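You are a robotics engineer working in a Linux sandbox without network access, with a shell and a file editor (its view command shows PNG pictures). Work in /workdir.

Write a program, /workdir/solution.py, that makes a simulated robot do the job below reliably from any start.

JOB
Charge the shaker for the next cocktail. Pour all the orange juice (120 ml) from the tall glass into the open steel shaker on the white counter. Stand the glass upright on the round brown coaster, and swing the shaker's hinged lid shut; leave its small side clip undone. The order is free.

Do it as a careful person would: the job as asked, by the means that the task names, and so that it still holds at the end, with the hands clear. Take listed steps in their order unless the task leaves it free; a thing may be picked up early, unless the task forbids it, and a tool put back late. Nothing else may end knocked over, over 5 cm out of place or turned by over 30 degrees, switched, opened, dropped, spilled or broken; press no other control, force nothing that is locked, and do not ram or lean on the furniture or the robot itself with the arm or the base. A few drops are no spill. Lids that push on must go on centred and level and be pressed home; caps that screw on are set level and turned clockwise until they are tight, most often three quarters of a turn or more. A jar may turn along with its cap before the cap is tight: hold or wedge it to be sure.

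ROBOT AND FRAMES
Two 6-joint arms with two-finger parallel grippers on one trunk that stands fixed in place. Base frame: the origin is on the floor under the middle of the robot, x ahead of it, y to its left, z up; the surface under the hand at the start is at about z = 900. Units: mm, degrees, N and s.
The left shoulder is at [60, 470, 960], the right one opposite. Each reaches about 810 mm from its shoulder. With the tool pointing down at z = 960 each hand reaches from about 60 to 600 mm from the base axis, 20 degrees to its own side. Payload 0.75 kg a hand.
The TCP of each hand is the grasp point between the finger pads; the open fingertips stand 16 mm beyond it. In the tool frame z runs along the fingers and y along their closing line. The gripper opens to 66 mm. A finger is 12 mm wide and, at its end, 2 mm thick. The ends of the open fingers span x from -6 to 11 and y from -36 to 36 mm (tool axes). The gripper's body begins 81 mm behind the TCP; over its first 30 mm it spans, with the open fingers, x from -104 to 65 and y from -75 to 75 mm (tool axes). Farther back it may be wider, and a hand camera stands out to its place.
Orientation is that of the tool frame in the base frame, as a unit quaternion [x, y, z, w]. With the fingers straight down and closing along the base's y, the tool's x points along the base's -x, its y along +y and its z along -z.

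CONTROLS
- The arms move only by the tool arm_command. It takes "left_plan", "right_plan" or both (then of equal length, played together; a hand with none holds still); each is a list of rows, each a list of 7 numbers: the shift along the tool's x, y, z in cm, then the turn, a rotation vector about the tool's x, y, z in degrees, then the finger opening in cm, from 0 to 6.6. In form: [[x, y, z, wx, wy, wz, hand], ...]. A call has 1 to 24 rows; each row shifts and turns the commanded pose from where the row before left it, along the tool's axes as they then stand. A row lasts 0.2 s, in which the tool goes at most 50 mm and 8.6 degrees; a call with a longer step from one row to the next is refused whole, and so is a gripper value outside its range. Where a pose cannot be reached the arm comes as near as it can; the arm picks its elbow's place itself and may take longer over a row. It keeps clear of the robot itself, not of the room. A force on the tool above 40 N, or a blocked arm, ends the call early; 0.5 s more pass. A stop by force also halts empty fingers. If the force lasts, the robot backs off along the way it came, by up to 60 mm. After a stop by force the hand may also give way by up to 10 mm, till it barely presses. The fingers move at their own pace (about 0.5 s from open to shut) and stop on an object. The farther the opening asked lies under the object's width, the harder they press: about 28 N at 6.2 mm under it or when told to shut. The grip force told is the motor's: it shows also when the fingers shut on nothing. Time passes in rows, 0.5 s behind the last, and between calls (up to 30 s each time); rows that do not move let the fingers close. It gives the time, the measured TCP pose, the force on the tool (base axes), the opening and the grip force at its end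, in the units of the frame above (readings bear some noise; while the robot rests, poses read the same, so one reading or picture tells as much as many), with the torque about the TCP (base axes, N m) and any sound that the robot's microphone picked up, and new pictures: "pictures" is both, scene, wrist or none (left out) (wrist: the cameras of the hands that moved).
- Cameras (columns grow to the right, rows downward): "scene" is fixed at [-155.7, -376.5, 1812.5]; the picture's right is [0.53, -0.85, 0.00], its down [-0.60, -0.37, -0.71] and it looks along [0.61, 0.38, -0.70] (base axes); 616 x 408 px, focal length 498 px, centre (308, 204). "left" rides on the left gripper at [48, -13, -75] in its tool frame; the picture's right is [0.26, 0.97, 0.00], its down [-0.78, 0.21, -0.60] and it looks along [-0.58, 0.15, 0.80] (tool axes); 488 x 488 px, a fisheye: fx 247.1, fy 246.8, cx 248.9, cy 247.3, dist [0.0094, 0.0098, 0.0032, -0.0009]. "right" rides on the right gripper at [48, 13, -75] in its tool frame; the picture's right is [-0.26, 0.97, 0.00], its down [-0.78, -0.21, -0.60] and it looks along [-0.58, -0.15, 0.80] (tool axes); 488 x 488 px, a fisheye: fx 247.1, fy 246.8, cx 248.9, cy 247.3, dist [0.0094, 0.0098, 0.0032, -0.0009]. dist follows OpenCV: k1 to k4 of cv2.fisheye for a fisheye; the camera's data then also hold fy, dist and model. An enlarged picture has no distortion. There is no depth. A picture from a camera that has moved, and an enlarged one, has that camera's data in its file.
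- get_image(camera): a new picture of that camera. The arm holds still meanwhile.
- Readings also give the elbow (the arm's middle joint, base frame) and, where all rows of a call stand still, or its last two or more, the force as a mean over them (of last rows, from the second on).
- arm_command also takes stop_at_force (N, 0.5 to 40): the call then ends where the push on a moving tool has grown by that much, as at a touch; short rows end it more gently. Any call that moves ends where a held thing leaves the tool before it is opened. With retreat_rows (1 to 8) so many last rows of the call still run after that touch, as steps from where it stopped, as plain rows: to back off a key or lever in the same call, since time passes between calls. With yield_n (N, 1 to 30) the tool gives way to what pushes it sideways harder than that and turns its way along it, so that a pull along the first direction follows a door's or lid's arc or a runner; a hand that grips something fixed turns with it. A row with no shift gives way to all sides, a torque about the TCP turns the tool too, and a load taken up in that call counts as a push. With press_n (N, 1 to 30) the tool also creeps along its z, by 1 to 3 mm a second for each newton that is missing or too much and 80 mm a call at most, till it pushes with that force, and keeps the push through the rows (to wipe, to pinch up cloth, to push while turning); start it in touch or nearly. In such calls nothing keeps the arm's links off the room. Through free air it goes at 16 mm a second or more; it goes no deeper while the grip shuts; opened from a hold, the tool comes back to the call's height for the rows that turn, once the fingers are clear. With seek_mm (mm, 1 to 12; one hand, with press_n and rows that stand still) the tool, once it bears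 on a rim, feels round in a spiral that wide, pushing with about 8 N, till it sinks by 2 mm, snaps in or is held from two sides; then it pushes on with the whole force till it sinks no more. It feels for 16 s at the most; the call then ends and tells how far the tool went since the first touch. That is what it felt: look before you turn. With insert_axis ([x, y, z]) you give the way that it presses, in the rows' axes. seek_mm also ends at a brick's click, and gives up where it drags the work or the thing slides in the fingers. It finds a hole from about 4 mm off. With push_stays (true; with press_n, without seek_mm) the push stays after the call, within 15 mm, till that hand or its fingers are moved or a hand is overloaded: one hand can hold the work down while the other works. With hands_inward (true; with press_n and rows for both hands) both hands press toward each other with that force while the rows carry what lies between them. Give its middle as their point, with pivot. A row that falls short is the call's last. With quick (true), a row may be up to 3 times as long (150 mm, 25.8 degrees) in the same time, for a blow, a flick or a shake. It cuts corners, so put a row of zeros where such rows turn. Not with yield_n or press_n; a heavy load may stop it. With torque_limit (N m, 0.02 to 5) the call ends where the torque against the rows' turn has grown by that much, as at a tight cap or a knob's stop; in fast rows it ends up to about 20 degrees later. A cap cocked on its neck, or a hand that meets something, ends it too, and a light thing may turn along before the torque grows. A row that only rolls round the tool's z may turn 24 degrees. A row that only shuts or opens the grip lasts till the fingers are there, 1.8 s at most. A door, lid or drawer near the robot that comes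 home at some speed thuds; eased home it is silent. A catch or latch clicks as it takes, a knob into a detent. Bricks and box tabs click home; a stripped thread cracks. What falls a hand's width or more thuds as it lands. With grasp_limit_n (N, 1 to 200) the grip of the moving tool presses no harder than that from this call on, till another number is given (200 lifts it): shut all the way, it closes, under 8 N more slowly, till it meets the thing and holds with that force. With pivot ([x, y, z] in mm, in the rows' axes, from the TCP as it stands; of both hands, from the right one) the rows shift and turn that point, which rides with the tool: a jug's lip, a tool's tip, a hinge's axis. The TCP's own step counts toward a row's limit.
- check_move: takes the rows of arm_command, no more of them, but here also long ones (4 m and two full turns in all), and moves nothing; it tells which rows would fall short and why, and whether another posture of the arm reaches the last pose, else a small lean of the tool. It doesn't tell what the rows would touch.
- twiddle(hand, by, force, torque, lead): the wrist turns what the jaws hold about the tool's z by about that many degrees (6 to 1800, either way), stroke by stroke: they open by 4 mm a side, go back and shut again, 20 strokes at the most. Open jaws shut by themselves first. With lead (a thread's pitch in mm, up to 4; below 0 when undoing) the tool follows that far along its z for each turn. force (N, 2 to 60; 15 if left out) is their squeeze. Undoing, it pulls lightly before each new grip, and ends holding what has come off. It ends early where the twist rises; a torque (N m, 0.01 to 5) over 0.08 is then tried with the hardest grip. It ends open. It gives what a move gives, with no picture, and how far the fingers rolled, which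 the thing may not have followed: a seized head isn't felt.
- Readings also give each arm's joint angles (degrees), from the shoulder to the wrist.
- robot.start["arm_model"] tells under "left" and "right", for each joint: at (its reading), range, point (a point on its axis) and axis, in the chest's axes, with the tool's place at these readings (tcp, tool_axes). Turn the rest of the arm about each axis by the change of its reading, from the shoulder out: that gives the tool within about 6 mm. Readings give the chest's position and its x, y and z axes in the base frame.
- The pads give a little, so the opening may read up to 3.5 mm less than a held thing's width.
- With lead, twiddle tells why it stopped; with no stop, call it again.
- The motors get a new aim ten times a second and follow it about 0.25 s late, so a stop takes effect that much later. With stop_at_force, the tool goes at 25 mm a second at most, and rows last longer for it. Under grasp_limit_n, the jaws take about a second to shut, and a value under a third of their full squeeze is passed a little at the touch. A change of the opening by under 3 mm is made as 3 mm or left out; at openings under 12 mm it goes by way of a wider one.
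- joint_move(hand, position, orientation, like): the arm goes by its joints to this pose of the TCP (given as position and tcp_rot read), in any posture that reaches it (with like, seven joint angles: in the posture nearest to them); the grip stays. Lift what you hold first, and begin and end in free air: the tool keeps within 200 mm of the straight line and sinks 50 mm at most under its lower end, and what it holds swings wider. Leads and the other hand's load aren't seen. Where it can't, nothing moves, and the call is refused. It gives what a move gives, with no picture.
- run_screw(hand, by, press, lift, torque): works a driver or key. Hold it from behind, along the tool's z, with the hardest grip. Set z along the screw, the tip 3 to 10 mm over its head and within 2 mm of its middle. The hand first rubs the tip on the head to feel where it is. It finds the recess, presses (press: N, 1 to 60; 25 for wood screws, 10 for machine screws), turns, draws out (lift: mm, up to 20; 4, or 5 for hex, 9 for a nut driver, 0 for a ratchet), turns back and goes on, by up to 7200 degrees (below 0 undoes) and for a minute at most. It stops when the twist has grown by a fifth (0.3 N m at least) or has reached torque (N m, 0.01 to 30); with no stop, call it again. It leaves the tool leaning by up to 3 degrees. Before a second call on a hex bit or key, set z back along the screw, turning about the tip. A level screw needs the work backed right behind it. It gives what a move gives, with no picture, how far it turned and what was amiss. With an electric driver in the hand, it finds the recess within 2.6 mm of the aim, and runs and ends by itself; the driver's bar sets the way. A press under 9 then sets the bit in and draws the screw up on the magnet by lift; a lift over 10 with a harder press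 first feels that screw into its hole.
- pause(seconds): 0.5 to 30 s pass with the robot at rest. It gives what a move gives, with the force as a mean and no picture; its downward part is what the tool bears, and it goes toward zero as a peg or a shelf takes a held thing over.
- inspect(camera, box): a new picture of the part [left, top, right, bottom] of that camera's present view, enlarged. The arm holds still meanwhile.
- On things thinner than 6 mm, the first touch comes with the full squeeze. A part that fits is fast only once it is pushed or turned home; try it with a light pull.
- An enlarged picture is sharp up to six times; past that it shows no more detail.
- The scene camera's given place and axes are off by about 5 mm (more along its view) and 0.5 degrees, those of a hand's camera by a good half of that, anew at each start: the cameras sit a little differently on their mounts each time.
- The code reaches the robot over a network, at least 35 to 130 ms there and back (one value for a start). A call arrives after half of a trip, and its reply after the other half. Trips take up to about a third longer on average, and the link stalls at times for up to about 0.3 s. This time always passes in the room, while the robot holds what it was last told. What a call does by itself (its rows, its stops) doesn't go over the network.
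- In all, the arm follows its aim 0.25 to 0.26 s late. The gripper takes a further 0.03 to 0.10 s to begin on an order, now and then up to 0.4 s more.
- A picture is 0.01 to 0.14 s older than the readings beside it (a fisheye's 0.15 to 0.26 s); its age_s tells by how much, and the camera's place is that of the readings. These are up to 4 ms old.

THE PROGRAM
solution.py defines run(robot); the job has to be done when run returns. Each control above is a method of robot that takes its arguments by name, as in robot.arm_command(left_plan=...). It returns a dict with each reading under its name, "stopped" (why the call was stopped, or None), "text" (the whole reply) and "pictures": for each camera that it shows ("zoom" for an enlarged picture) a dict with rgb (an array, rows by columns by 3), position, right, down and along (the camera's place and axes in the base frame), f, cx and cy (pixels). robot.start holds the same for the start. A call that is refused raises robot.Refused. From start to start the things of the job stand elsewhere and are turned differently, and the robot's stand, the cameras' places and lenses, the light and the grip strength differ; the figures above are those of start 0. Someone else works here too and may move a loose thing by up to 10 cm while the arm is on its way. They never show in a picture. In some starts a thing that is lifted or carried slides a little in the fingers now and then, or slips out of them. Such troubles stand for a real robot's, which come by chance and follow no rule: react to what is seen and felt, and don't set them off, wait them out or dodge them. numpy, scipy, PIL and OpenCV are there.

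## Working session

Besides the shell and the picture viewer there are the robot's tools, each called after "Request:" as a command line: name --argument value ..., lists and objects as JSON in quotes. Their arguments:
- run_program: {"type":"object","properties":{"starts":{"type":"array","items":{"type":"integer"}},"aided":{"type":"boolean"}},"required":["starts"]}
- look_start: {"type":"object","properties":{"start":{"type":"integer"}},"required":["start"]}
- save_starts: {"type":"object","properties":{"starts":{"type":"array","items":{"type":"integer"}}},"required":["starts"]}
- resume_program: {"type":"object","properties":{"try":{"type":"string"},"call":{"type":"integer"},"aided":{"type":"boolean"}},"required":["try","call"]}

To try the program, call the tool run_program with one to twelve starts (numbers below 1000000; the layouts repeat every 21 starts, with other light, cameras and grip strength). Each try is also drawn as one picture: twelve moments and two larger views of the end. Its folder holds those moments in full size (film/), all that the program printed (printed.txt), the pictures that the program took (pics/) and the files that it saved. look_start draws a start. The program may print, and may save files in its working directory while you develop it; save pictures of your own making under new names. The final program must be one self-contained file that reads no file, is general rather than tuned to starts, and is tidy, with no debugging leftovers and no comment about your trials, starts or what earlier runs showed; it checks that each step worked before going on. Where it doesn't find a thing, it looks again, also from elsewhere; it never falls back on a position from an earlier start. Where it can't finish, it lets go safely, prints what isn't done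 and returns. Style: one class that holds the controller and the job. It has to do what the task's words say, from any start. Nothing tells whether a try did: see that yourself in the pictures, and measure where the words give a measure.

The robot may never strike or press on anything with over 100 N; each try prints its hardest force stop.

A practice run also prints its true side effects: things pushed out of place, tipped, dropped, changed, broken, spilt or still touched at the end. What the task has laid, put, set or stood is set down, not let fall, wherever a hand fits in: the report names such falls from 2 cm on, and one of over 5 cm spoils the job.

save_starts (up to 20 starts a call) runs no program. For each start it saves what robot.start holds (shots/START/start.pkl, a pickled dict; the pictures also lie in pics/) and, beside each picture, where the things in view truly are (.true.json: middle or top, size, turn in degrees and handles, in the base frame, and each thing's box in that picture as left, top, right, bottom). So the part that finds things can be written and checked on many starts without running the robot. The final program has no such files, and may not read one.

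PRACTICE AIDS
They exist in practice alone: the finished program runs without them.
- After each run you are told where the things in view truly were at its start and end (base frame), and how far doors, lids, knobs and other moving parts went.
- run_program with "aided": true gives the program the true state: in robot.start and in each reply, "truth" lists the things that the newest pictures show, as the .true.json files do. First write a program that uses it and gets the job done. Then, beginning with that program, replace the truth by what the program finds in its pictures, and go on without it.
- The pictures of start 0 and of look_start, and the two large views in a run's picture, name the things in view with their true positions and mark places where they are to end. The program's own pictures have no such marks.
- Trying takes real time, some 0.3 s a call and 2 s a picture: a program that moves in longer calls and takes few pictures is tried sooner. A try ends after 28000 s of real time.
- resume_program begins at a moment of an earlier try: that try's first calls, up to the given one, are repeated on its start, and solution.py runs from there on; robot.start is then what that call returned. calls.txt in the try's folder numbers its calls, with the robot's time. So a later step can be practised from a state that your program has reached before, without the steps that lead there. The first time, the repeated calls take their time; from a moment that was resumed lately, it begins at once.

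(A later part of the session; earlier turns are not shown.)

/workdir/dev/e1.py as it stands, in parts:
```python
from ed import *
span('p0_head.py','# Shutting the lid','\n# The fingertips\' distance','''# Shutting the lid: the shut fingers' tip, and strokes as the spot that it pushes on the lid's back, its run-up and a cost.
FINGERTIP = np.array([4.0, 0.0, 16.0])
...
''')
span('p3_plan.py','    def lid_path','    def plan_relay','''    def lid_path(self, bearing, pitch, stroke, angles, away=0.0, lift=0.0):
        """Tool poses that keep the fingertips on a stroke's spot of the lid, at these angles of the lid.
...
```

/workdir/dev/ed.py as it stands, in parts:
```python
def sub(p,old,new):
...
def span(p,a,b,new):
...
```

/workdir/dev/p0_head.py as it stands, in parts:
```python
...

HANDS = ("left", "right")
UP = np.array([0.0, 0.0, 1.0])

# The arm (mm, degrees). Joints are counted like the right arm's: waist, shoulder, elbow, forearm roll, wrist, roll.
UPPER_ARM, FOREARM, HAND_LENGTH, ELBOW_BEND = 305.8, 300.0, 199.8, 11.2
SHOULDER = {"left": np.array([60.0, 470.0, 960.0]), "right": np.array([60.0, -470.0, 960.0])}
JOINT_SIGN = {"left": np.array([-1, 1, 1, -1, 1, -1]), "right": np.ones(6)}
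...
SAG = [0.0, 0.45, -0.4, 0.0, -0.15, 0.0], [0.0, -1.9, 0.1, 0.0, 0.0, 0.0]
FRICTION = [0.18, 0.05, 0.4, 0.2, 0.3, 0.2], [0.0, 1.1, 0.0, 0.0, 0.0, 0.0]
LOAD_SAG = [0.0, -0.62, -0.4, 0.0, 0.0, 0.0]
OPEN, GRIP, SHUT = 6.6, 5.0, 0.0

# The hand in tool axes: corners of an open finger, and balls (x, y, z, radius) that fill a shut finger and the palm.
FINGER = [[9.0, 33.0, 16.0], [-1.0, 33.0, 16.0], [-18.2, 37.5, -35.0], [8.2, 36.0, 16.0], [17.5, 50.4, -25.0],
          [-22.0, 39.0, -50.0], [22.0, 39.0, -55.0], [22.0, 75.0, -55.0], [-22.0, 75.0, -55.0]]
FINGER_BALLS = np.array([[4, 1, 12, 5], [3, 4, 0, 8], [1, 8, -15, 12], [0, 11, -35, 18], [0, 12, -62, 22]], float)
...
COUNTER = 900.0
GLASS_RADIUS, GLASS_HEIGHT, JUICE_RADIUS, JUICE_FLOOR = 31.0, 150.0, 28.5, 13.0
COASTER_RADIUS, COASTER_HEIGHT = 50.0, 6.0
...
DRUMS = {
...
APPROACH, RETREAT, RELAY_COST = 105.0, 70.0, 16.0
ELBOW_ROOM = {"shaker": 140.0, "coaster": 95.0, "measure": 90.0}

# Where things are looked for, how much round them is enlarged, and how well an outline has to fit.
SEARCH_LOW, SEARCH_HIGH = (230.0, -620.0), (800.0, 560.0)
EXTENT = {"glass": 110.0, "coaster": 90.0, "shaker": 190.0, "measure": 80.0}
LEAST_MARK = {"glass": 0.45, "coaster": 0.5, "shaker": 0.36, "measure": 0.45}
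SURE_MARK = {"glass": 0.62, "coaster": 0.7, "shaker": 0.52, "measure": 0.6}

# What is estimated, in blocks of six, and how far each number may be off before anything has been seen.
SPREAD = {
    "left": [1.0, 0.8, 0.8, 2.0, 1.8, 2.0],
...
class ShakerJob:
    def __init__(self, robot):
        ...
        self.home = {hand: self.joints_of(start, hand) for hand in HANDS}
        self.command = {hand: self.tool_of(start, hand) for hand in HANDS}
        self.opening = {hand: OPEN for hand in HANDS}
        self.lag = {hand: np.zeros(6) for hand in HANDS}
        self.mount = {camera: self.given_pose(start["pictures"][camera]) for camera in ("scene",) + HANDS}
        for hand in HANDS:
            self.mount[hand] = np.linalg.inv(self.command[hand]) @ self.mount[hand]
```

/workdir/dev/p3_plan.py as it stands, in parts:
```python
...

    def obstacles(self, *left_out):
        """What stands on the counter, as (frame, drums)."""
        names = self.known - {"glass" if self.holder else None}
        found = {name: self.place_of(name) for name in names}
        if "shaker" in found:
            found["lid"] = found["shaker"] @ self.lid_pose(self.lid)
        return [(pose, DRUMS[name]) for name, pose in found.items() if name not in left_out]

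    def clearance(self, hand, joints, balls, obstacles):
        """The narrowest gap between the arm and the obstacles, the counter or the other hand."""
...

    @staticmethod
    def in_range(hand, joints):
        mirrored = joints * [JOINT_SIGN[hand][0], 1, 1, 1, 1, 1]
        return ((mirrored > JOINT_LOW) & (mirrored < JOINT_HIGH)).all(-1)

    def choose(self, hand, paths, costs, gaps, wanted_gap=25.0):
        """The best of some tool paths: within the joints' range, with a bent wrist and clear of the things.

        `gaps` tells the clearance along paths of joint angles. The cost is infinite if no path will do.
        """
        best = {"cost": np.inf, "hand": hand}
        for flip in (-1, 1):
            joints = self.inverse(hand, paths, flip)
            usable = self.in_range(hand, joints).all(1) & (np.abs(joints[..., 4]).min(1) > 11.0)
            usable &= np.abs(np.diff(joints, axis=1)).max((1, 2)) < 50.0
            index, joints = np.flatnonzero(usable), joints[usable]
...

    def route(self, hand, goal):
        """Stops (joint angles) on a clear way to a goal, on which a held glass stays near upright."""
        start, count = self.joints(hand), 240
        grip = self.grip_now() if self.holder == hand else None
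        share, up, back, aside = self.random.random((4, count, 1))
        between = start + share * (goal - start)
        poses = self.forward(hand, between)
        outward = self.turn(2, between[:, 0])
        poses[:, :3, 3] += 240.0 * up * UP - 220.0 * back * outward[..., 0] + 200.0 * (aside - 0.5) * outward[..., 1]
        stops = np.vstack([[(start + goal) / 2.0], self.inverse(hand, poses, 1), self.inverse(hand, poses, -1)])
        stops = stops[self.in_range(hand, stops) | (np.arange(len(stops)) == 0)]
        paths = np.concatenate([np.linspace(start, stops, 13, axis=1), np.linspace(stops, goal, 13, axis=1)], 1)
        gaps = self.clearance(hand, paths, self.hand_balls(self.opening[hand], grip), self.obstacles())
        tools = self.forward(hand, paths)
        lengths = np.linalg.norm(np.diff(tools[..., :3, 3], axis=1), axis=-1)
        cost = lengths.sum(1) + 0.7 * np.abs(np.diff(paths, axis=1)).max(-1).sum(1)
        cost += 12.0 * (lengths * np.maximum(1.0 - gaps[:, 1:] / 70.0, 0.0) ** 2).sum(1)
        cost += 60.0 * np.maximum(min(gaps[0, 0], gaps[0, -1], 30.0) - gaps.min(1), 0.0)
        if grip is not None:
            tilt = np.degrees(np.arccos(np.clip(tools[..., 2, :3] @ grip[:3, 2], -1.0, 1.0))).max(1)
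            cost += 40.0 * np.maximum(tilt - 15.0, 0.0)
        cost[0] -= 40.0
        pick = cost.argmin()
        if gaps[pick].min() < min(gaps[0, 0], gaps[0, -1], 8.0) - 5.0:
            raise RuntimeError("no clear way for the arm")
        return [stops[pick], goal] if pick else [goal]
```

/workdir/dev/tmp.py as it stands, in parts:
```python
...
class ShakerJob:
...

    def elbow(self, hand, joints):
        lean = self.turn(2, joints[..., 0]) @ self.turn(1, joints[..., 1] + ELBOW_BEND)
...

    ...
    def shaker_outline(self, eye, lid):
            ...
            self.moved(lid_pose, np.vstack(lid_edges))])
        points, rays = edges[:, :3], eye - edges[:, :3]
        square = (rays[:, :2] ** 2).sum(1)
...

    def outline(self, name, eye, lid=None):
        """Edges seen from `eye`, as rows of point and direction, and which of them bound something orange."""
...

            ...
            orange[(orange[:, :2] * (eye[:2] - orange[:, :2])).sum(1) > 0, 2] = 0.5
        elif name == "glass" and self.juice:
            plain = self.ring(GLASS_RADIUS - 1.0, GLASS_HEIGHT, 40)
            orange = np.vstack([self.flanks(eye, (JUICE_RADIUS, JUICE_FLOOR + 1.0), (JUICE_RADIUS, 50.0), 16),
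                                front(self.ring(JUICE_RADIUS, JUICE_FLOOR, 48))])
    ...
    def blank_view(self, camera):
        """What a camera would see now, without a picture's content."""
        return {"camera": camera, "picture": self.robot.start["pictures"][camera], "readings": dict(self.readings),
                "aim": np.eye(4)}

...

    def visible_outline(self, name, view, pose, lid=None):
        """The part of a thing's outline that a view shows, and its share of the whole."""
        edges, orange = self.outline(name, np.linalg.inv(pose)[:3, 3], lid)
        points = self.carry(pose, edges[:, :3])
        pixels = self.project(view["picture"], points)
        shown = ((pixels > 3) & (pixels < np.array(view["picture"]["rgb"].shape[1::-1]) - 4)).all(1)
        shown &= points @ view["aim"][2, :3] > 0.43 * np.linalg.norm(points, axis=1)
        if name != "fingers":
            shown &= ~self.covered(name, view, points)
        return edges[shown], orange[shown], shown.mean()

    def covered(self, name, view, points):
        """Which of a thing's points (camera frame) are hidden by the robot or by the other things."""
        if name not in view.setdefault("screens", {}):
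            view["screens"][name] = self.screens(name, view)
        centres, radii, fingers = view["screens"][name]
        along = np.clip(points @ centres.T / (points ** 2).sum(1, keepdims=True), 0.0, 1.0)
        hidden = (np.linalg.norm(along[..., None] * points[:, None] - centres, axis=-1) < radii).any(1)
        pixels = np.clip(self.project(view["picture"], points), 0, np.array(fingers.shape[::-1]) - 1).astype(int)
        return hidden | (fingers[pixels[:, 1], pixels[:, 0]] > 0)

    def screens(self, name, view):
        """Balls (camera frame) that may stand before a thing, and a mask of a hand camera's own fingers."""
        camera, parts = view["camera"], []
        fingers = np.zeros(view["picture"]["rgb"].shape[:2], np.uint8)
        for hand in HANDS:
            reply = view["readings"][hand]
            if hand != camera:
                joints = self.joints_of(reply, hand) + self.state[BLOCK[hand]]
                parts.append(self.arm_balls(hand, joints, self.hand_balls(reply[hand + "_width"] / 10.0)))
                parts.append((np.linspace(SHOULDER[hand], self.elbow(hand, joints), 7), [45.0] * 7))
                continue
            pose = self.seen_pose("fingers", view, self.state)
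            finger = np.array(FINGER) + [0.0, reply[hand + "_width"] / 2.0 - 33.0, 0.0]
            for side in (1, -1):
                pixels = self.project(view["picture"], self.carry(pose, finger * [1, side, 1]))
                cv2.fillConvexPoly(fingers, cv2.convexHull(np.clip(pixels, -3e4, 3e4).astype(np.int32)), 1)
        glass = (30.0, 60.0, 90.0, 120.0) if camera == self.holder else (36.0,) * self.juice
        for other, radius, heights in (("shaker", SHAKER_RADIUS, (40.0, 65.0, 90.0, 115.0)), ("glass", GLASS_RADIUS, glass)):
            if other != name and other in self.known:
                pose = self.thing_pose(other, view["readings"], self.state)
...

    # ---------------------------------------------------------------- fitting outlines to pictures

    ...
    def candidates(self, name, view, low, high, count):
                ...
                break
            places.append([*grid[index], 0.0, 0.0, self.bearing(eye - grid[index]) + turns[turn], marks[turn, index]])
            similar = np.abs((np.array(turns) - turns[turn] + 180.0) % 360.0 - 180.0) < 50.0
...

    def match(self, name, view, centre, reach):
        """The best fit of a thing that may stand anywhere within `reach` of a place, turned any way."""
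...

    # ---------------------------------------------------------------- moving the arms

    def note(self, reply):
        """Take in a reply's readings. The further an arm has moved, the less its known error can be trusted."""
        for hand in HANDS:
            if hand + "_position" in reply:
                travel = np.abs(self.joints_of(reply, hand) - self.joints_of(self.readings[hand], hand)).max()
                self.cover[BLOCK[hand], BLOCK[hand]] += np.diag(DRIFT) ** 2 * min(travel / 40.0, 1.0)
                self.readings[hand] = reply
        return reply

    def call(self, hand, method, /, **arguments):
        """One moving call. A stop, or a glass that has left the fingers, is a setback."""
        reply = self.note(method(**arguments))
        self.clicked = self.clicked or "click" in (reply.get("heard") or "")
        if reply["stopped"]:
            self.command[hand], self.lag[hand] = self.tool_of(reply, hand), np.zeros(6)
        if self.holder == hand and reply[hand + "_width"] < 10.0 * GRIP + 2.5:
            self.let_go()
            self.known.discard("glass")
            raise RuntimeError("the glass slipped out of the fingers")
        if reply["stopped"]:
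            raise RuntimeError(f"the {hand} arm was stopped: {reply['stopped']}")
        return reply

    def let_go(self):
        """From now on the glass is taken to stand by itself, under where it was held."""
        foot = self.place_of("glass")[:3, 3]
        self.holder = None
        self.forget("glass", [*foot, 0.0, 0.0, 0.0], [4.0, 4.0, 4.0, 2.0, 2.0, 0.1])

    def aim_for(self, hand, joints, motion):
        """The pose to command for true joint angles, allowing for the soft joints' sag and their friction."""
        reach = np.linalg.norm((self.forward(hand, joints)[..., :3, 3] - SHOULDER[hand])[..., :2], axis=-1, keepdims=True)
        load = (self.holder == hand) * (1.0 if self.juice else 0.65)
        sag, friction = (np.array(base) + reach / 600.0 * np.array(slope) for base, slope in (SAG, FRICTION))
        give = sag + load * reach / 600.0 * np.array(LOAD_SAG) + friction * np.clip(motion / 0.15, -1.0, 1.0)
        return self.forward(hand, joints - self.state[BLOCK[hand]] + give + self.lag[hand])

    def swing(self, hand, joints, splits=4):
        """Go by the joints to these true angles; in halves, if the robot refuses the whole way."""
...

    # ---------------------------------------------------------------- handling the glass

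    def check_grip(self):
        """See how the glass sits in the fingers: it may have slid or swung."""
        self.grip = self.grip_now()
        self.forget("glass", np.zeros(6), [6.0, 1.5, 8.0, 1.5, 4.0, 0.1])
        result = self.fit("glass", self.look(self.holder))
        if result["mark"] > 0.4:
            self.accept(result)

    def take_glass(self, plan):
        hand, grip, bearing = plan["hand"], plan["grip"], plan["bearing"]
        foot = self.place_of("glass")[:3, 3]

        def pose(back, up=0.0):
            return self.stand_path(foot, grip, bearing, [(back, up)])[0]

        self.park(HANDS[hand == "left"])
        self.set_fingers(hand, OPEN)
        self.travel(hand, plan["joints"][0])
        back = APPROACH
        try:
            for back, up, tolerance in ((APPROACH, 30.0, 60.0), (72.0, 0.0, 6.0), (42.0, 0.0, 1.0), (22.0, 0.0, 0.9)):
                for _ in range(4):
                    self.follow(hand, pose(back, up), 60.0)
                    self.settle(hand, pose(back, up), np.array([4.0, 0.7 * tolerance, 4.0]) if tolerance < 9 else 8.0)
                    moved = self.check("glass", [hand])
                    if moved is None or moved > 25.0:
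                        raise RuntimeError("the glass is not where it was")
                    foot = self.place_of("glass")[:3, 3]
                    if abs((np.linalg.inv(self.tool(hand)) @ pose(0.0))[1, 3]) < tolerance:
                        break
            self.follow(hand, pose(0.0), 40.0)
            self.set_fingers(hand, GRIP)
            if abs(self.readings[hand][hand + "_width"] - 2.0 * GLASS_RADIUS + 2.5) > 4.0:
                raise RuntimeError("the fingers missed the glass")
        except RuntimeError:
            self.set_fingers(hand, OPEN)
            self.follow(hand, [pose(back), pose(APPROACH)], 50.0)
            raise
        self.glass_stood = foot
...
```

```bash
cd /workdir/dev; cp -r /workdir/dev /tmp/dev_backup_ctx3; cat > e2.py <<'E'
from ed import *
# ---- head
sub('p0_head.py','OPEN, GRIP, SHUT = 6.6, 5.0, 0.0\n','''OPEN, GRIP, SHUT = 6.6, 5.0, 0.0
# Postures high over everything, for looking round and for holding the glass out of the way, and the waist's turns for them.
LOOKOUT, CARRY = np.array([0.0, -25.0, 85.0, 0.0, 75.0, 0.0]), np.array([0.0, -25.0, 100.0, 0.0, 22.0, 0.0])
LOOKOUT_TURNS = (45.0, 10.0, 75.0)
''')
span('p0_head.py','LEAST_MARK =','\n# What is estimated','''LEAST_MARK = {"glass": 0.36, "coaster": 0.4, "shaker": 0.34, "measure": 0.4}
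SURE_MARK = {"glass": 0.55, "coaster": 0.62, "shaker": 0.5, "measure": 0.55}
''')
sub('p0_head.py','and how well an outline has to fit.','and how well an outline has to fit where the\n# thing is expected, and anywhere else.')
span('p0_head.py','        self.command = {','        self.opening','''        self.command = dict(self.home)
''')
sub('p0_head.py','np.linalg.inv(self.command[hand]) @ self.mount[hand]','np.linalg.inv(self.tool_of(start, hand)) @ self.mount[hand]')
sub('p0_head.py','for camera in ("scene",) + HANDS}','for camera in CAMERAS}')
sub('p0_head.py','HANDS = ("left", "right")\n','HANDS = ("left", "right")\nCAMERAS = ("scene",) + HANDS\nTHINGS = ("glass", "shaker", "coaster", "measure")\n')
# ---- geometry
sub('p1_geometry.py','    def elbow(self','''    @staticmethod
    def tilt(pose):
        return np.degrees(np.arccos(np.clip(pose[..., 2, 2], -1.0, 1.0)))

    def pierced(self, frame, drum, eye, points, margin=0.0, beyond=False):
        """Which sight lines from `eye` pass through a drum before they reach their points, or anywhere."""
        x, y, radius, bottom, top = drum
        local = self.carry(np.linalg.inv(frame), np.vstack([eye, points])) - [x, y, 0.0]
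        eye, rays = local[0], local[1:] - local[0]
        ends = (np.array([[bottom - margin], [top + margin]]) - eye[2]) / (rays[:, 2] + 1e-9)
        first, last = np.clip(np.sort(ends, 0), 0.0, np.inf if beyond else 1.0)
        nearest = np.clip(-rays[:, :2] @ eye[:2] / (rays[:, :2] ** 2).sum(1), first, last)
        return (first < last) & (np.hypot(*(eye + nearest[:, None] * rays)[:, :2].T) < radius + margin)

    def elbow(self''')
# ---- vision
span('p2_vision.py','        points, rays = edges[:, :3], eye','    def outline','''        hidden = self.pierced(np.eye(4), (0.0, 0.0, SHAKER_RADIUS - 3.0, 0.0, SHAKER_HEIGHT - 4.0), eye, edges[:, :3])
        return edges[~hidden & ~self.pierced(lid_pose, (0.0, 0.0, LID_RADIUS - 1.5, 157.0, 159.0), eye, edges[:, :3])]

''')
sub('p2_vision.py','''        elif name == "glass" and self.juice:
            plain = self.ring(GLASS_RADIUS - 1.0, GLASS_HEIGHT, 40)
''','''        elif name == "glass" and self.juice and self.tilt(self.place_of("glass")) < 20.0:
            plain = np.vstack([self.ring(GLASS_RADIUS - 1.0, GLASS_HEIGHT, 40),
                               self.flanks(eye, (GLASS_RADIUS - 0.5, 85.0), (GLASS_RADIUS - 0.5, 146.0), 8)])
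''')
sub('p2_vision.py','''"readings": dict(self.readings),
                "aim": np.eye(4)}''','''"readings": dict(self.readings),
                "aim": np.eye(4), "searching": False}''')
span('p2_vision.py','    def visible_outline','    # ---------------------------------------------------------------- fitting','''    def visible_outline(self, name, view, pose, lid=None):
        """The part of a thing's outline that a view shows, thinned where it crowds, and its share of the whole."""
        edges, orange = self.outline(name, np.linalg.inv(pose)[:3, 3], lid)
        points = self.carry(pose, edges[:, :3])
        pixels = self.project(view["picture"], points)
        shown = ((pixels > 3) & (pixels < np.array(view["picture"]["rgb"].shape[1::-1]) - 4)).all(1)
        shown &= points @ view["aim"][2, :3] > 0.43 * np.linalg.norm(points, axis=1)
        if name == "fingers":
            return edges[shown], orange[shown], shown.mean()
        shown &= ~self.covered(name, view, points)
        cell = 4.0 * view["picture"]["f"] / np.linalg.norm(points, axis=1).mean()
        keep = np.flatnonzero(shown)[np.unique(np.round(pixels[shown] / cell) @ [1.0, 1e4], return_index=True)[1]]
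        return edges[keep], orange[keep], shown.mean()

    def covered(self, name, view, points):
        """Which of a thing's points (camera frame) are hidden by the robot or by the other things.

        In a search, those in front of the other things are left out too, lest they be taken for this one.
        """
        if "screens" not in view:
            view["screens"] = self.screens(view)
        to_camera, centres, radii, fingers = view["screens"]
        along = np.clip(points @ centres.T / (points ** 2).sum(1, keepdims=True), 0.0, 1.0)
        hidden = (np.linalg.norm(along[..., None] * points[:, None] - centres, axis=-1) < radii).any(1)
        for frame, drums in self.obstacles(name, "coaster", *["lid"] * (name == "shaker")):
            for drum in drums:
                hidden |= self.pierced(to_camera @ frame, drum, np.zeros(3), points, 4.0 * view["searching"],
                                       view["searching"])
        pixels = np.clip(self.project(view["picture"], points), 0, np.array(fingers.shape[::-1]) - 1).astype(int)
        return hidden | (fingers[pixels[:, 1], pixels[:, 0]] > 0)

    def screens(self, view):
        """The way into a view's frame, balls in it that fill the arms, and a mask of a hand camera's own fingers."""
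        camera, parts = view["camera"], []
        fingers = np.zeros(view["picture"]["rgb"].shape[:2], np.uint8)
        for hand in HANDS:
            reply = view["readings"][hand]
            if hand != camera:
                joints = self.joints_of(reply, hand) + self.state[BLOCK[hand]]
                parts.append(self.arm_balls(hand, joints, self.hand_balls(reply[hand + "_width"] / 10.0)))
                parts.append((np.linspace(SHOULDER[hand], self.elbow(hand, joints), 7), [45.0] * 7))
                continue
            pose = self.seen_pose("fingers", view, self.state)
            finger = np.array(FINGER) + [0.0, reply[hand + "_width"] / 2.0 - 33.0, 0.0]
            for side in (1, -1):
                pixels = self.project(view["picture"], self.carry(pose, finger * [1, side, 1]))
                cv2.fillConvexPoly(fingers, cv2.convexHull(np.clip(pixels, -3e4, 3e4).astype(np.int32)), 1)
        centres, radii = (np.concatenate(column) for column in zip(*parts))
        to_camera = np.linalg.inv(self.camera_pose(view, self.state))
        return to_camera, self.carry(to_camera, centres), radii, cv2.dilate(fingers, np.ones((9, 9), np.uint8))

''')
span('p2_vision.py','    def match(',None,'''    def best_fit(self, name, view, guesses, spread=None):
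        """The best of the fits from some fresh guesses at a thing's pose."""
        before = {"mark": 0.0, "share": 0.0, "state": self.state, "cover": self.cover}
        results = [before]
        for guess in guesses:
            self.accept(before)
            self.forget(name, guess[:6], spread)
            results.append(self.fit(name, view))
        self.accept(before)
        return max(results, key=lambda result: result["mark"] * min(result["share"] / 0.6, 1.0))

    def match(self, name, view, centre, reach):
        """The best fit of a thing that may stand anywhere within `reach` of a place, turned any way."""
        view = dict(view, searching=True)
        guesses = self.candidates(name, view, centre[:2] - reach, centre[:2] + reach, 4)
        return self.best_fit(name, view, [guess for guess in guesses if np.hypot(*(guess[:2] - centre[:2])) < reach + 6.0])

    def read_lid(self, view):
        """The lid's angle that fits a view of the shaker best."""
        pose, angles, marks = self.seen_pose("shaker", view, self.state), np.arange(0.0, 107.0, 2.5), []
        for angle in angles:
            edges, orange, _ = self.visible_outline("shaker", view, pose, angle)
            support = self.agreement(view, *self.draw(view, pose, edges), orange, 1.2) if len(edges) else edges
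            marks.append((support - 0.15).sum())
        return angles[np.argmax(marks)]

    def orange_level(self, view):
        """How orange the lowest part of the glass looks inside."""
        inside = np.vstack([self.ring(12.0, JUICE_FLOOR + height, 12)[:, :3] for height in (3.0, 5.0, 7.0)])
        pixels = self.project(view["picture"], self.carry(self.seen_pose("glass", view, self.state), inside))
        return np.median(cv2.remap(view["orange"], pixels[None].astype(np.float32), None, cv2.INTER_LINEAR))
''')
sub('p2_vision.py','places.append([*grid[index], 0.0, 0.0, self.bearing(eye - grid[index]) + turns[turn], marks[turn, index]])','places.append(np.append(grid[index], [0.0, 0.0, self.bearing(eye - grid[index]) + turns[turn], marks[turn, index]]))')
# ---- plan
span('p3_plan.py','    def obstacles','    def clearance','''    def obstacles(self, *left_out):
        """The things whose places are known, as (frame, drums)."""
        found = {name: self.place_of(name) for name in self.known}
        if "shaker" in found:
            found["lid"] = found["shaker"] @ self.lid_pose(self.lid)
        return [(pose, DRUMS[name]) for name, pose in found.items() if name not in left_out]

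''')
span('p3_plan.py','    def route',None,'''    def route(self, hand, goal):
        """Joint angles along a clear way to a goal, on which a held glass stays near upright."""
        start, count, held = self.joints(hand), 300, self.holder == hand
        share, up, back, aside = self.random.random((4, count, 1))
        between = start + share * (goal - start)
        poses = self.forward(hand, between)
        outward = self.turn(2, between[:, 0])
        poses[:, :3, 3] += 240.0 * up * UP - 220.0 * back * outward[..., 0] + 200.0 * (aside - 0.5) * outward[..., 1]
        stops = np.vstack([[(start + goal) / 2.0], self.inverse(hand, poses, 1), self.inverse(hand, poses, -1)])
        stops = stops[self.in_range(hand, stops) | (np.arange(len(stops)) == 0)]
        paths = np.concatenate([np.linspace(start, stops, 16, False, axis=1), np.linspace(stops, goal, 17, axis=1)], 1)
        balls = self.hand_balls(self.opening[hand], self.grip_now() if held else None)
        gaps = self.clearance(hand, paths, balls, self.obstacles(*["glass"] * held))
        tools = self.forward(hand, paths)
        lengths = np.linalg.norm(np.diff(tools[..., :3, 3], axis=1), axis=-1)
        cost = lengths.sum(1) + 0.7 * np.abs(np.diff(paths, axis=1)).max(-1).sum(1)
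        cost += 12.0 * (lengths * np.maximum(1.0 - gaps[:, 1:] / 70.0, 0.0) ** 2).sum(1)
        cost += 60.0 * np.maximum(min(gaps[0, 0], gaps[0, -1], 30.0) - gaps.min(1), 0.0)
        cost += 0.5 * np.maximum(68.0 - stops[:, 2], 0.0) ** 2
        if held:
            cost += 40.0 * np.maximum(self.tilt(tools @ self.grip_now()).max(1) - 15.0, 0.0)
        cost[0] -= 40.0
        pick = cost.argmin()
        if gaps[pick].min() < min(gaps[0, 0], gaps[0, -1], 8.0) - 5.0:
            raise RuntimeError("there is no clear way for the arm")
        return paths[pick, 1:]
''')
open('/workdir/dev/p4_motion.py','w').write('''
    # ---------------------------------------------------------------- moving the arms

    def note(self, reply):
        """Take in a reply's readings. The further an arm has moved, the less its known error can be trusted."""
        for hand in HANDS:
            if hand + "_position" in reply:
                travel = np.abs(self.joints_of(reply, hand) - self.joints_of(self.readings[hand], hand)).max()
                self.cover[BLOCK[hand], BLOCK[hand]] += np.diag(DRIFT) ** 2 * min(travel / 40.0, 1.0)
                self.readings[hand] = reply
        return reply

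    def send(self, hand, aims):
        """One call, with a row for each of these joint aims. Tells whether it ran to its end."""
        tools = self.forward(hand, np.vstack([self.command[hand], aims]))
        steps = np.linalg.inv(tools[:-1]) @ tools[1:]
        rows = np.column_stack([steps[:, :3, 3] / 10.0, self.spin_of(steps[:, :3, :3]), [self.opening[hand]] * len(steps)])
        reply = self.note(self.robot.arm_command(**{hand + "_plan": rows.tolist()}))
        self.command[hand] = self.joints_of(reply, hand) if reply["stopped"] else aims[-1]
        self.clicked = self.clicked or "click" in (reply.get("heard") or "")
        if self.holder == hand and reply[hand + "_width"] < 10.0 * GRIP + 2.5:
            self.let_go(COUNTER, 12.0)
            raise RuntimeError("the glass slipped out of the fingers")
        return not reply["stopped"]

    def let_go(self, height, spread):
        """From now on the glass is taken to stand by itself, at this height under where it was held."""
        foot = self.place_of("glass")[:2, 3]
        self.holder = None
        self.forget("glass", [*foot, height, 0.0, 0.0, 0.0], [spread, spread, 3.0, 1.5, 1.5, 0.1])

    def aim_for(self, hand, joints, motion):
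        """The joint angles to command for true ones, allowing for the soft joints' sag and their friction."""
        reach = np.linalg.norm((self.forward(hand, joints)[..., :3, 3] - SHOULDER[hand])[..., :2], axis=-1, keepdims=True)
        load = (self.holder == hand) * (1.0 if self.juice else 0.65)
        sag, friction = (np.array(base) + reach / 600.0 * np.array(slope) for base, slope in (SAG, FRICTION))
        give = sag + load * reach / 600.0 * np.array(LOAD_SAG) + friction * np.clip(motion / 0.15, -1.0, 1.0)
        return joints - self.state[BLOCK[hand]] + give + self.lag[hand]

    @staticmethod
    def resample(path, lengths, shares):
        """The points at these shares of a path whose legs have these lengths."""
        ends = np.concatenate([[0.0], np.cumsum(lengths + 1e-6)])
        return np.column_stack([np.interp(shares * ends[-1], ends, column) for column in path.T])

    def play(self, hand, path, speed, turn_speed):
        """Send the arm along true joint angles, easing in and out of each call. Tells whether it got to the end."""
        legs = np.stack([path[:-1], path[1:]], 1)
        aims = np.vstack([self.command[hand], self.aim_for(hand, legs, np.diff(legs, axis=1)).reshape(-1, 6)])
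        tools = self.forward(hand, aims)
        steps = np.linalg.inv(tools[:-1]) @ tools[1:]
        rows = np.max([np.linalg.norm(steps[:, :3, 3], axis=1) / speed, np.abs(np.diff(aims, axis=0)).max(1) / 45.0,
                       np.linalg.norm(self.spin_of(steps[:, :3, :3]), axis=1) / turn_speed], 0) / 0.2
        calls = int(rows.sum() / 22.0) + 1
        count = int(rows.sum() / calls) + 2 + (speed > 100.0)
        pace = np.tile(np.minimum(np.minimum(np.arange(count), np.arange(count)[::-1]) + 1.0, 2.0 + (speed > 100.0)), calls)
        return all(self.send(hand, batch) for batch in np.split(self.resample(aims, rows, np.cumsum(pace) / pace.sum()), calls))

    def glide(self, hand, joints, speed, turn_speed, tries=4):
        """Take the arm through these true joint angles. Speeds are in mm and degrees a second.

        The joints' friction alone can trip the force stop of a stretched arm, where shoulder and elbow work against
        each other. It then goes on in short steps, in which both raise the hand and lower it by turns.
        """
        path = way = np.vstack([self.joints(hand), joints])
        for _ in range(tries):
            if self.play(hand, way, speed, turn_speed):
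                return
            if self.joints(hand)[2] > 85.0:
                break
            lengths = np.abs(np.diff(path, axis=0) / [8.0, 2.0, 3.0, 20.0, 10.0, 20.0]).max(1)
            path = self.resample(path, lengths, np.linspace(0.0, 1.0, int(lengths.sum()) + 2))
            path = np.vstack([self.joints(hand), path[np.abs(path[:-1] - self.joints(hand)).max(1).argmin() + 1:]])
            corners = (path[:-1] + path[1:]) / 2.0
            corners[:, 1:3] = np.minimum(path[:-1], path[1:])[:, 1:3] - 0.2
            way = np.insert(path, np.arange(1, len(path)), corners, axis=0)
        raise RuntimeError(f"the {hand} arm was stopped")

    def travel(self, hand, joints):
        self.lag[hand] = np.zeros(6)
        self.glide(hand, self.route(hand, joints), 150.0 if self.holder == hand else 190.0, 36.0)
        if np.abs(self.joints(hand) - joints).max() > 15.0:
            self.command[hand] = self.joints_for(hand, self.forward(hand, self.command[hand]))
            raise RuntimeError(f"the {hand} arm took another posture")

    def park(self, hand):
        posture = CARRY if self.holder == hand else self.home[hand] + self.state[BLOCK[hand]]
        if np.abs(self.joints(hand) - posture).max() > 8.0:
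            self.travel(hand, posture)

    def joints_for(self, hand, poses):
        """Joints for tool poses, with the wrist bent the way that it is now."""
        joints = self.inverse(hand, np.asarray(poses), 1 if self.joints(hand)[4] > 0 else -1)
        if not np.isfinite(joints).all():
            raise RuntimeError(f"that is out of the {hand} arm's reach")
        return joints

    def follow(self, hand, poses, speed=90.0, turn_speed=30.0, tries=4):
        """Take the tool through these true poses."""
        self.glide(hand, self.joints_for(hand, np.reshape(poses, (-1, 4, 4))), speed, turn_speed, tries)

    def settle(self, hand, pose, tolerance=3.0, tries=3):
        """The soft joints stop short of their aim: aim further by what is missing."""
        for _ in range(tries):
            if (np.abs((np.linalg.inv(pose) @ self.tool(hand))[:3, 3]) < tolerance).all():
                break
            self.lag[hand] = np.clip(self.lag[hand] + 0.8 * (self.joints_for(hand, pose) - self.joints(hand)), -2.0, 2.0)
            self.follow(hand, pose)

    def hold_still(self, hand, rows):
        self.send(hand, [self.command[hand]] * rows)

    def set_fingers(self, hand, opening):
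        if opening != self.opening[hand]:
            self.opening[hand] = opening
            self.hold_still(hand, 3)

    # ---------------------------------------------------------------- finding the things

    def look(self, camera):
        reply = self.note(self.robot.get_image(camera=camera))
        return self.make_view(camera, reply["pictures"][camera])

    def enlarge(self, camera, centre, extent):
        """An enlarged picture of what lies within `extent` of a point."""
        view = self.blank_view(camera)
        whole = view["picture"]
        point = self.carry(np.linalg.inv(self.camera_pose(view, self.state)), np.array([centre]))[0]
        size = np.array(whole["rgb"].shape[1::-1])
        half = max(whole["f"] * extent / np.linalg.norm(point), 34.0)
        if half > 0.3 * size[1]:
            return self.look(camera)
        pixel = np.clip(self.project(whole, point), half, size - half)
        reply = self.robot.inspect(camera=camera, box=[int(value) for value in (*(pixel - half), *(pixel + half))])
        return self.make_view(camera, reply["pictures"]["zoom"])

    def close_up(self, camera, name, margin=0.0):
        centre = self.carry(self.place_of(name), np.array([UP * CENTRE[name]]))[0]
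        return self.enlarge(camera, centre, EXTENT[name] + margin)

    def cameras_on(self, name):
        """The cameras that should show a good part of a thing, the best first."""
        shares = {}
        for camera in CAMERAS:
            view = self.blank_view(camera)
            shares[camera] = self.visible_outline(name, view, self.seen_pose(name, view, self.state))[2]
        return sorted((camera for camera in shares if shares[camera] > 0.3), key=lambda camera: -round(shares[camera], 1))

    def find(self, name, views):
        """Search whole pictures for a thing, and examine the likeliest places enlarged. Tells whether it was found."""
        guesses, seen = [], []
        for view in views:
            for guess in self.candidates(name, view, SEARCH_LOW, SEARCH_HIGH, 5):
                pose = self.pose(guess[:3], self.turn(2, guess[5]))
                pose = np.linalg.inv(self.camera_pose(view, self.state)) @ pose
                if self.visible_outline(name, dict(view, searching=True), pose)[2] > 0.4:
                    guesses.append((guess[6] * (1.3 if view["camera"] == "scene" else 1.0), view["camera"], guess[:3]))
        for _, camera, foot in sorted(guesses, key=lambda guess: -guess[0]):
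            if len(seen) < 4 and all(camera != other or np.linalg.norm(foot - place) > 30.0 for other, place in seen):
                seen.append((camera, foot))
                result = self.match(name, self.enlarge(camera, foot + UP * CENTRE[name], EXTENT[name] + 20.0), foot, 40.0)
                if result["share"] > 0.45 and result["mark"] > SURE_MARK[name]:
                    self.accept(result)
                    self.known.add(name)
                    return True
        return False

    def search(self, *names):
        """Search the counter for things: from here, then with each hand in turn on a lookout. Tells what is missing."""
        views = [self.look(camera) for camera in CAMERAS]
        missing = [name for name in names if not self.find(name, views)]
        for turn, hand in ((turn, hand) for turn in LOOKOUT_TURNS for hand in HANDS):
            if missing:
                self.park(HANDS[hand == "left"])
                self.travel(hand, ((CARRY if self.holder == hand else LOOKOUT) + turn * np.eye(6)[0]) * JOINT_SIGN[hand])
                views = [self.look(camera) for camera in ("scene", hand)]
                missing = [name for name in missing if not self.find(name, views)]
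        return missing

    def check(self, name, cameras=None):
        """Look whether a thing is still where it was, and follow it if not. Tells how far it went, or None if unseen."""
        before = self.place_of(name)
        for camera in cameras or self.cameras_on(name):
            view = self.close_up(camera, name)
            result = self.fit(name, view)
            if result["mark"] < SURE_MARK[name] or result["surprise"] > 4.0:
                gone = result["mark"] < LEAST_MARK[name]
                view = self.close_up(camera, name, 100.0) if gone else view
                moved = self.match(name, view, before[:3, 3], 110.0 if gone else 15.0)
                if moved["share"] > 0.4 and moved["mark"] > max(result["mark"] + 0.08, SURE_MARK[name] - 0.1):
                    result = moved
            if result["mark"] > LEAST_MARK[name] and result["share"] > 0.25:
                self.accept(result)
                after = self.place_of(name)
                if name != "shaker":
                    return np.linalg.norm(after[:3, 3] - before[:3, 3])
                if result["share"] > 0.7:
                    self.lid = self.read_lid(view)
                return np.linalg.norm(self.carry(after, HINGE[None]) - self.carry(before, HINGE[None]))
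        return None

    def locate(self, name):
        """Make sure of a thing's place."""
        if (name not in self.known or self.check(name) is None) and self.search(name):
            raise RuntimeError(f"the {name} cannot be found")

    def confirm(self, name, cameras=None):
        """Go on only if a thing is seen about where it was."""
        moved = self.check(name, cameras)
        if moved is None or moved > 15.0:
            raise RuntimeError(f"the {name} is not where it was")

    def survey(self):
        for hand in HANDS:
            self.accept(self.fit("fingers", self.make_view(hand, self.robot.start["pictures"][hand])))
        self.search(*THINGS)
''')
open('/workdir/dev/p5_job.py','w').write('''
    # ---------------------------------------------------------------- handling the glass

    def check_grip(self):
        """See how the glass sits in the fingers: it may have slid or swung. Gives the view that showed it."""
        self.grip, spread = self.grip_now(), [6.0, 1.5, 8.0, 1.5, 5.0, 0.1]
        self.forget("glass", np.zeros(6), spread)
        for camera in (self.holder, "scene"):
            view = self.close_up(camera, "glass", 40.0)
            result = self.fit("glass", view)
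            if result["mark"] < SURE_MARK["glass"] - 0.1:
                slid = self.best_fit("glass", view, np.outer([-15.0, -30.0, -45.0, -60.0, -75.0], np.eye(6)[2]), spread)
                result = slid if slid["mark"] > result["mark"] + 0.1 else result
            if result["mark"] > LEAST_MARK["glass"] and result["share"] > 0.3:
                self.accept(result)
                return view
        raise RuntimeError("the glass cannot be seen in the fingers")

    def grip_is_sound(self):
        return np.linalg.norm(np.linalg.inv(self.grip_now())[:3, 3] - GRIP_POINT) < 22.0

    def confirm_grip(self):
        view = self.check_grip()
        if not self.grip_is_sound():
            raise RuntimeError("the glass has slid in the fingers")
        return view

    def take_glass(self, plan):
        hand, grip, bearing = plan["hand"], plan["grip"], plan["bearing"]
        foot = self.place_of("glass")[:3, 3]

        def pose(back, up=0.0):
            return self.stand_path(foot, grip, bearing, [(back, up)])[0]

        self.park(HANDS[hand == "left"])
        self.set_fingers(hand, OPEN)
        self.travel(hand, plan["joints"][0])
        back = APPROACH
        try:
            for back, up, tolerance in ((APPROACH, 30.0, 60.0), (72.0, 0.0, 6.0), (42.0, 0.0, 1.0), (22.0, 0.0, 0.9)):
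                for _ in range(4):
                    self.follow(hand, pose(back, up), 60.0)
                    self.settle(hand, pose(back, up), np.array([4.0, 0.7 * tolerance, 4.0]) if tolerance < 9 else 8.0)
                    moved = self.check("glass", [hand])
                    if moved is None or moved > 25.0:
                        raise RuntimeError("the glass is not where it was")
                    foot = self.place_of("glass")[:3, 3]
                    if abs((np.linalg.inv(self.tool(hand)) @ pose(0.0))[1, 3]) < tolerance:
                        break
            self.follow(hand, pose(0.0), 40.0)
            self.set_fingers(hand, GRIP)
            if abs(self.readings[hand][hand + "_width"] - 2.0 * GLASS_RADIUS + 2.5) > 4.0:
                raise RuntimeError("the fingers missed the glass")
        except RuntimeError:
            self.set_fingers(hand, OPEN)
            self.follow(hand, [pose(back), pose(APPROACH)], 50.0)
            raise
        self.glass_stood = foot
        self.grip, self.holder = np.linalg.inv(self.tool(hand)) @ self.place_of("glass"), hand
        self.forget("glass", np.zeros(6))
        self.follow(hand, pose(0.0, 70.0), 70.0)
        self.confirm_grip()

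    def lower_glass(self, foot, bearing):
        """Lower the held glass onto a place until it stops sinking, let go and draw back."""
        hand, up = self.holder, 40.0

        def pose(back, up):
            return self.stand_path(foot, grip, bearing, [(back, up)])[0]

        def height():
            return self.place_of("glass")[2, 3] - foot[2]

        self.check_grip()
        grip = self.grip_now()
        self.follow(hand, pose(0.0, up))
        self.settle(hand, pose(0.0, up))
        while up > -30.0 and height() - up < 16.0 and height() > -9.0:
            before = height()
            step = np.clip(before - 7.0, 3.5, 30.0)
            up -= step
            self.follow(hand, pose(0.0, up), 35.0, tries=1)
            if height() < 9.0 and before - height() < 0.35 * step:
                break
        if height() > 9.0:
            self.check_grip()
        if height() > 12.0:
            self.follow(hand, pose(0.0, 70.0))
            raise RuntimeError("the glass did not come down")
        self.let_go(foot[2], 4.0)
        self.set_fingers(hand, OPEN)
        self.follow(hand, [pose(0.0, up + 3.0), pose(30.0, up + 3.0), pose(RETREAT, up + 15.0)], 45.0)

    def put_down(self, taker, grip):
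        """Stand the held glass on the counter, where a hand can take it with this grip."""
        for name in ("shaker", "coaster"):
            self.check(name)
        plan = self.feasible([self.plan_relay(taker, grip)])
        self.travel(self.holder, plan["joints"][-1])
        self.lower_glass(plan["foot"], plan["bearing"])
        self.check("glass", [plan["hand"]])

    def hold_for(self, cost_of):
        """Get the glass into the hand and grip that suit a step best; by way of the other hand where needed."""
        if not self.holder:
            self.locate("glass")
        foot, choices = self.place_of("glass")[:3, 3], []
        for hand in HANDS:
            for grip in map(self.grip_for, GRIP_PITCHES):
                take = RELAY_COST if self.holder else self.plan_stand(hand, foot, grip, APPROACH)["cost"]
                choices.append((min(take, RELAY_COST) + cost_of(hand, grip), take >= RELAY_COST, hand, grip))
        cost, relayed, hand, grip = min(choices, key=lambda choice: choice[0])
        if not np.isfinite(cost):
            raise RuntimeError("neither arm gets there")
        if self.holder and self.grip_is_sound() and cost_of(self.holder, self.grip_now()) <= cost + 6.0:
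            return
        if relayed and not self.holder:
            self.take_glass(self.feasible(self.plan_stand(giver, foot, self.grip_for(pitch), APPROACH)
                                          for giver in HANDS for pitch in GRIP_PITCHES))
        if relayed:
            self.put_down(hand, grip)
        self.take_glass(self.feasible([self.plan_stand(hand, self.place_of("glass")[:3, 3], grip, APPROACH)]))

    @staticmethod
    def feasible(plans):
        plan = min(plans, key=lambda plan: plan["cost"])
        if not np.isfinite(plan["cost"]):
            raise RuntimeError("there is no room or reach for it")
        return plan

    # ---------------------------------------------------------------- the job

    def coaster_top(self):
        return self.place_of("coaster")[:3, 3] + UP * COASTER_HEIGHT

    def plan_coaster(self, hand, grip):
        return self.plan_stand(hand, self.coaster_top(), grip, RETREAT)

    def pour_juice(self):
        for name in ("shaker", "coaster"):
            self.locate(name)
        self.hold_for(lambda hand, grip: self.plan_pour(hand, grip)["cost"]
                      + min(self.plan_coaster(hand, grip)["cost"], RELAY_COST))
        hand = self.holder
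        self.locate("shaker")
        plan = self.feasible([self.plan_pour(hand, self.grip_now())])

        def tip(goal, turn_speed):
            tilt = self.tilt(self.place_of("glass"))
            tilts = np.linspace(tilt, goal, int(abs(goal - tilt) / 5.0) + 2)[1:]
            poses = self.pour_path(self.grip_now(), plan["bearing"], plan["side"], plan["offset"], tilts)
            self.follow(hand, poses, 60.0, turn_speed)
            self.settle(hand, poses[-1], 5.0, 2)

        self.park(HANDS[hand == "left"])
        self.travel(hand, plan["joints"][0])
        self.confirm("shaker")
        full = self.orange_level(self.confirm_grip())
        try:
            tip(20.0, 25.0)
            tip(42.0, 25.0)
            if (self.check("shaker") or 0.0) > 15.0:
                raise RuntimeError("the shaker is not where it was")
            for goal, turn_speed in ((56.0, 20.0), (78.0, 8.0), (96.0, 7.0), (POUR[-1, 0], 12.0)):
                tip(goal, turn_speed)
            self.hold_still(hand, 15)
        finally:
            if self.holder:
                tip(0.0, 30.0)
        self.juice = False
        self.juice = self.orange_level(self.check_grip()) > 0.7 * full

    def stand_glass(self):
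        self.locate("coaster")
        self.hold_for(lambda hand, grip: self.plan_coaster(hand, grip)["cost"])
        hand = self.holder
        plan = self.feasible([self.plan_coaster(hand, self.grip_now())])
        self.park(HANDS[hand == "left"])
        self.travel(hand, plan["joints"][-1])
        if (self.check("coaster") or 0.0) > 15.0:
            raise RuntimeError("the coaster is not where it was")
        self.lower_glass(self.coaster_top(), plan["bearing"])
        self.check("glass", [hand])
        self.park(hand)
        for name in ("glass", "coaster"):
            self.locate(name)

    def shut_lid(self):
        self.locate("shaker")
        plan = self.feasible(map(self.plan_lid, HANDS))
        hand = plan["hand"]

        def path(angles, away=0.0, lift=0.0):
            return self.lid_path(plan["bearing"], plan["pitch"], plan["stroke"], np.array(angles, float), away, lift)

        self.park(HANDS[hand == "left"])
        self.set_fingers(hand, SHUT)
        self.travel(hand, plan["joints"][0])
        self.confirm("shaker")
        self.settle(hand, path([self.lid], 1.0)[0])
        self.check("shaker", [hand])
        self.clicked = False
        self.follow(hand, path([self.lid], 0.3), 40.0)
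        self.follow(hand, path(np.linspace(self.lid, min(self.lid, 15.0), 10)), 45.0)
        self.settle(hand, path([15.0])[0], 5.0, 1)
        for depth in range(0, 24, 4):
            if not self.clicked:
                self.follow(hand, path([0.0], lift=6.0 - depth), 20.0, tries=1)
        self.lid = 0.0
        self.follow(hand, path([0.0], lift=45.0), 60.0)
        self.park(hand)
        self.set_fingers(hand, OPEN)
        self.locate("shaker")

    def glass_stands(self):
        """Whether the glass was last seen standing wholly on the coaster."""
        return (not self.holder and {"glass", "coaster"} <= self.known
                and np.linalg.norm(self.place_of("glass")[:3, 3] - self.coaster_top()) < COASTER_RADIUS - GLASS_RADIUS)

    def clear_away(self):
        """Set a held glass down, take the hands out of the way and look at how things stand."""
        if self.holder:
            self.put_down(self.holder, self.grip_now())
        for hand in HANDS:
            self.park(hand)
        for name in ("glass", "coaster", "shaker"):
            self.locate(name)

    def attempt(self, step):
        """Try a step, and tell whether it came to its end."""
        try:
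            step()
        except (RuntimeError, self.robot.Refused) as setback:
            print(f"Setback in {step.__name__}: {setback}")
            return False
        return True

    def run(self):
        steps = (("pour the juice into the shaker", self.pour_juice, lambda: not self.juice),
                 ("stand the glass on the coaster", self.stand_glass, self.glass_stands),
                 ("shut the lid", self.shut_lid, lambda: self.lid < 3.0))
        self.attempt(self.survey)
        for _ in range(2):
            for _, step, done in steps:
                for _ in range(ATTEMPTS):
                    if not done():
                        self.attempt(step)
                if self.juice:
                    break
            clear = any(self.attempt(self.clear_away) for _ in range(ATTEMPTS))
            left = [task for task, _, done in steps if not done()] + ["clear the hands away and check the result"] * (not clear)
            if not left:
                return
        print("Not done: " + "; ".join(left))


def run(robot):
    ShakerJob(robot).run()
''')
sub('p0_head.py','ELBOW_ROOM =','ATTEMPTS = 4\nELBOW_ROOM =')
E
python e2.py
cat > p9_dev.py <<'E'


import pickle, time, traceback, builtins
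NM={'glass':'tall glass','coaster':'coaster','shaker':'shaker','measure':'spirit measure','lid':'lid','clip':'clip'}
MODE='@MODE@'
class Spy:
    def __init__(s,r): s.r=r; s.start=r.start; s.Refused=r.Refused; s.T={}; s.n=0; s.t=0; s.job=None; s.out=open('dev.txt','w'); s.calls=[]; s.see(r.start)
    def say(s,*a): builtins.print('[%d %.0fs]'%(s.n,s.t),*a,file=s.out,flush=True)
    def see(s,rep):
        s.t=rep.get('time',s.t)
        for t in rep.get('truth',None) or []:
            for k,v in NM.items():
                if t['name'].endswith(v):
                    o=s.T.get(k); s.T[k]=t; held=k=='glass' and s.job and s.job.holder
                    if o and not held and k not in('lid','clip') and (np.linalg.norm(np.subtract(o['centre'],t['centre']))>2.5 or abs(o['tilt']-t['tilt'])>2): s.say('TRUTH moved',k,o['centre'],t['centre'],'yaw',o['yaw'],t['yaw'],'tilt',t['tilt'])
                    if o and k in('lid','clip') and abs(o['now']-t['now'])>.9: s.say('TRUTH',k,o['now'],t['now'])
    def __getattr__(s,name):
        f=getattr(s.r,name)
        def g(**k):
            try: rep=f(**k)
            except s.Refused as e: s.say('REFUSED',name,str(e)[:200]); raise
            s.n+=1; s.see(rep); s.calls.append((name,k,{a:b for a,b in rep.items() if a not in('pictures','text')}))
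            if rep.get('stopped'): s.say('STOP',name,rep['stopped'][:90])
            for l in rep.get('text','').split('\n'):
                if l.startswith('sound') or 'heard' in l or 'microphone' in l or 'short' in l: s.say('TEXT',l[:200])
            return rep
        return g
class Dev(ShakerJob):
    def __init__(s,r): super().__init__(r); s.log=[]; s.depth=0; r.job=s
    def err(s,name,state):
        t=s.robot.T.get(name)
        if not t: return ''
        P=s.thing_pose(name,s.readings,state); c=s.carry(P,np.array([{'glass':[0,0,75.],'coaster':[0,0,3.],'shaker':[0,5,82.],'measure':[0,0,44.]}[name]]))[0]
        o='err %s'%np.round(c-t['centre']).astype(int)
        if name=='shaker': o+=' yaw %.0f'%((s.bearing(P[:3,0])-t['yaw']+180)%360-180)
        if name=='glass': o+=' tilt %.0f/%.0f'%(s.tilt(P),t['tilt'])
        return o
    def fit(s,name,view):
        if not s.depth: s.keep('fit',name,view)
        r=super().fit(name,view)
        if not s.depth: s.robot.say('  fit',name,view['camera'],'m %.2f sh %.2f su %.1f'%(r['mark'],r['share'],r['surprise']),s.err(name,r['state']))
        return r
    def keep(s,what,name,view,*a):
        if 'png' not in view: view['png']=dict(view['picture'],rgb=cv2.imencode('.png',view['picture']['rgb'])[1])
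        s.log.append(dict(what=what,name=name,n=s.robot.n,camera=view['camera'],picture=view['png'],args=a,truth=dict(s.robot.T),
            job={k:(getattr(s,k).copy() if hasattr(getattr(s,k),'copy') else getattr(s,k)) for k in('state','cover','known','holder','grip','juice','lid')},
            readings={h:{a:b for a,b in view['readings'][h].items() if a.startswith(h)} for h in HANDS}))
    def match(s,name,view,c,reach):
        s.keep('match',name,view,c,reach); s.depth+=1; r=super().match(name,view,c,reach); s.depth-=1
        s.robot.say('  match',name,view['camera'],reach,'m %.2f sh %.2f'%(r['mark'],r['share']),s.err(name,r['state'])); return r
    def best_fit(s,name,view,*a):
        s.depth+=1; r=super().best_fit(name,view,*a); s.depth-=1
        if not s.depth: s.robot.say('  slides',name,view['camera'],'m %.2f sh %.2f'%(r['mark'],r['share']),s.err(name,r['state']))
        return r
    def read_lid(s,view):
        a=super().read_lid(view); s.robot.say('  lid read',a,'true',s.robot.T.get('lid',{}).get('now')); return a
    def orange_level(s,view):
        a=super().orange_level(view); s.robot.say('  orange %.2f'%a); return a
    def travel(s,hand,joints):
        try: super().travel(hand,joints)
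        finally: s.robot.say(' travel',hand,np.round(joints).astype(int),'off',np.round(s.joints(hand)-joints,1))
    def feasible(s,plans):
        p=ShakerJob.feasible(plans); s.robot.say(' plan',{k:(round(float(v)) if not isinstance(v,str) else v) for k,v in p.items() if k in('hand','cost','gap','bearing','side','offset','pitch')},p['stroke'][[0,3,5]].astype(int) if 'stroke' in p else '',p['joints'][0].round().astype(int),p['joints'][-1].round().astype(int)); return p
def traced(name):
    def g(s,*a,**k):
        s.robot.say(name,*[x for x in a if isinstance(x,str)])
        return getattr(ShakerJob,name)(s,*a,**k)
    return g
    
for n in 'survey search take_glass lower_glass put_down pour_juice stand_glass shut_lid clear_away'.split(): f=traced(n); f.__name__=n; setattr(Dev,n,f)
def run(robot):
    global print
    spy=Spy(robot); J=Dev(spy); t0=time.process_time(); print=lambda *a: spy.say('PRINT',*a)
    try: J.survey() if MODE=='survey' else J.run()
    except Exception: spy.say('CRASH',traceback.format_exc()); builtins.print('CRASH')
    spy.say('cpu %.0f'%(time.process_time()-t0))
    pickle.dump(dict(log=J.log,calls=spy.calls,start=robot.start),open('log.pkl','wb'))
E
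cat > build.sh <<'E'
#!/bin/sh
cd /workdir/dev; cat p0_head.py p1_geometry.py p2_vision.py p3_plan.py p4_motion.py p5_job.py > final.py
if [ "$1" = final ]; then cp final.py ../solution.py; else cat final.py p9_dev.py | sed "s/@MODE@/$1/" > ../solution.py; fi
cp final.py tmp.py; python -m py_compile ../solution.py && python -m pyflakes final.py 2>/dev/null; wc -l final.py
E
./build.sh; python replay.py 011_start1:3,46,47 011_start3:65,66 011_start8:1,6 011_start4:59,68
```

```text
1234 final.py
```

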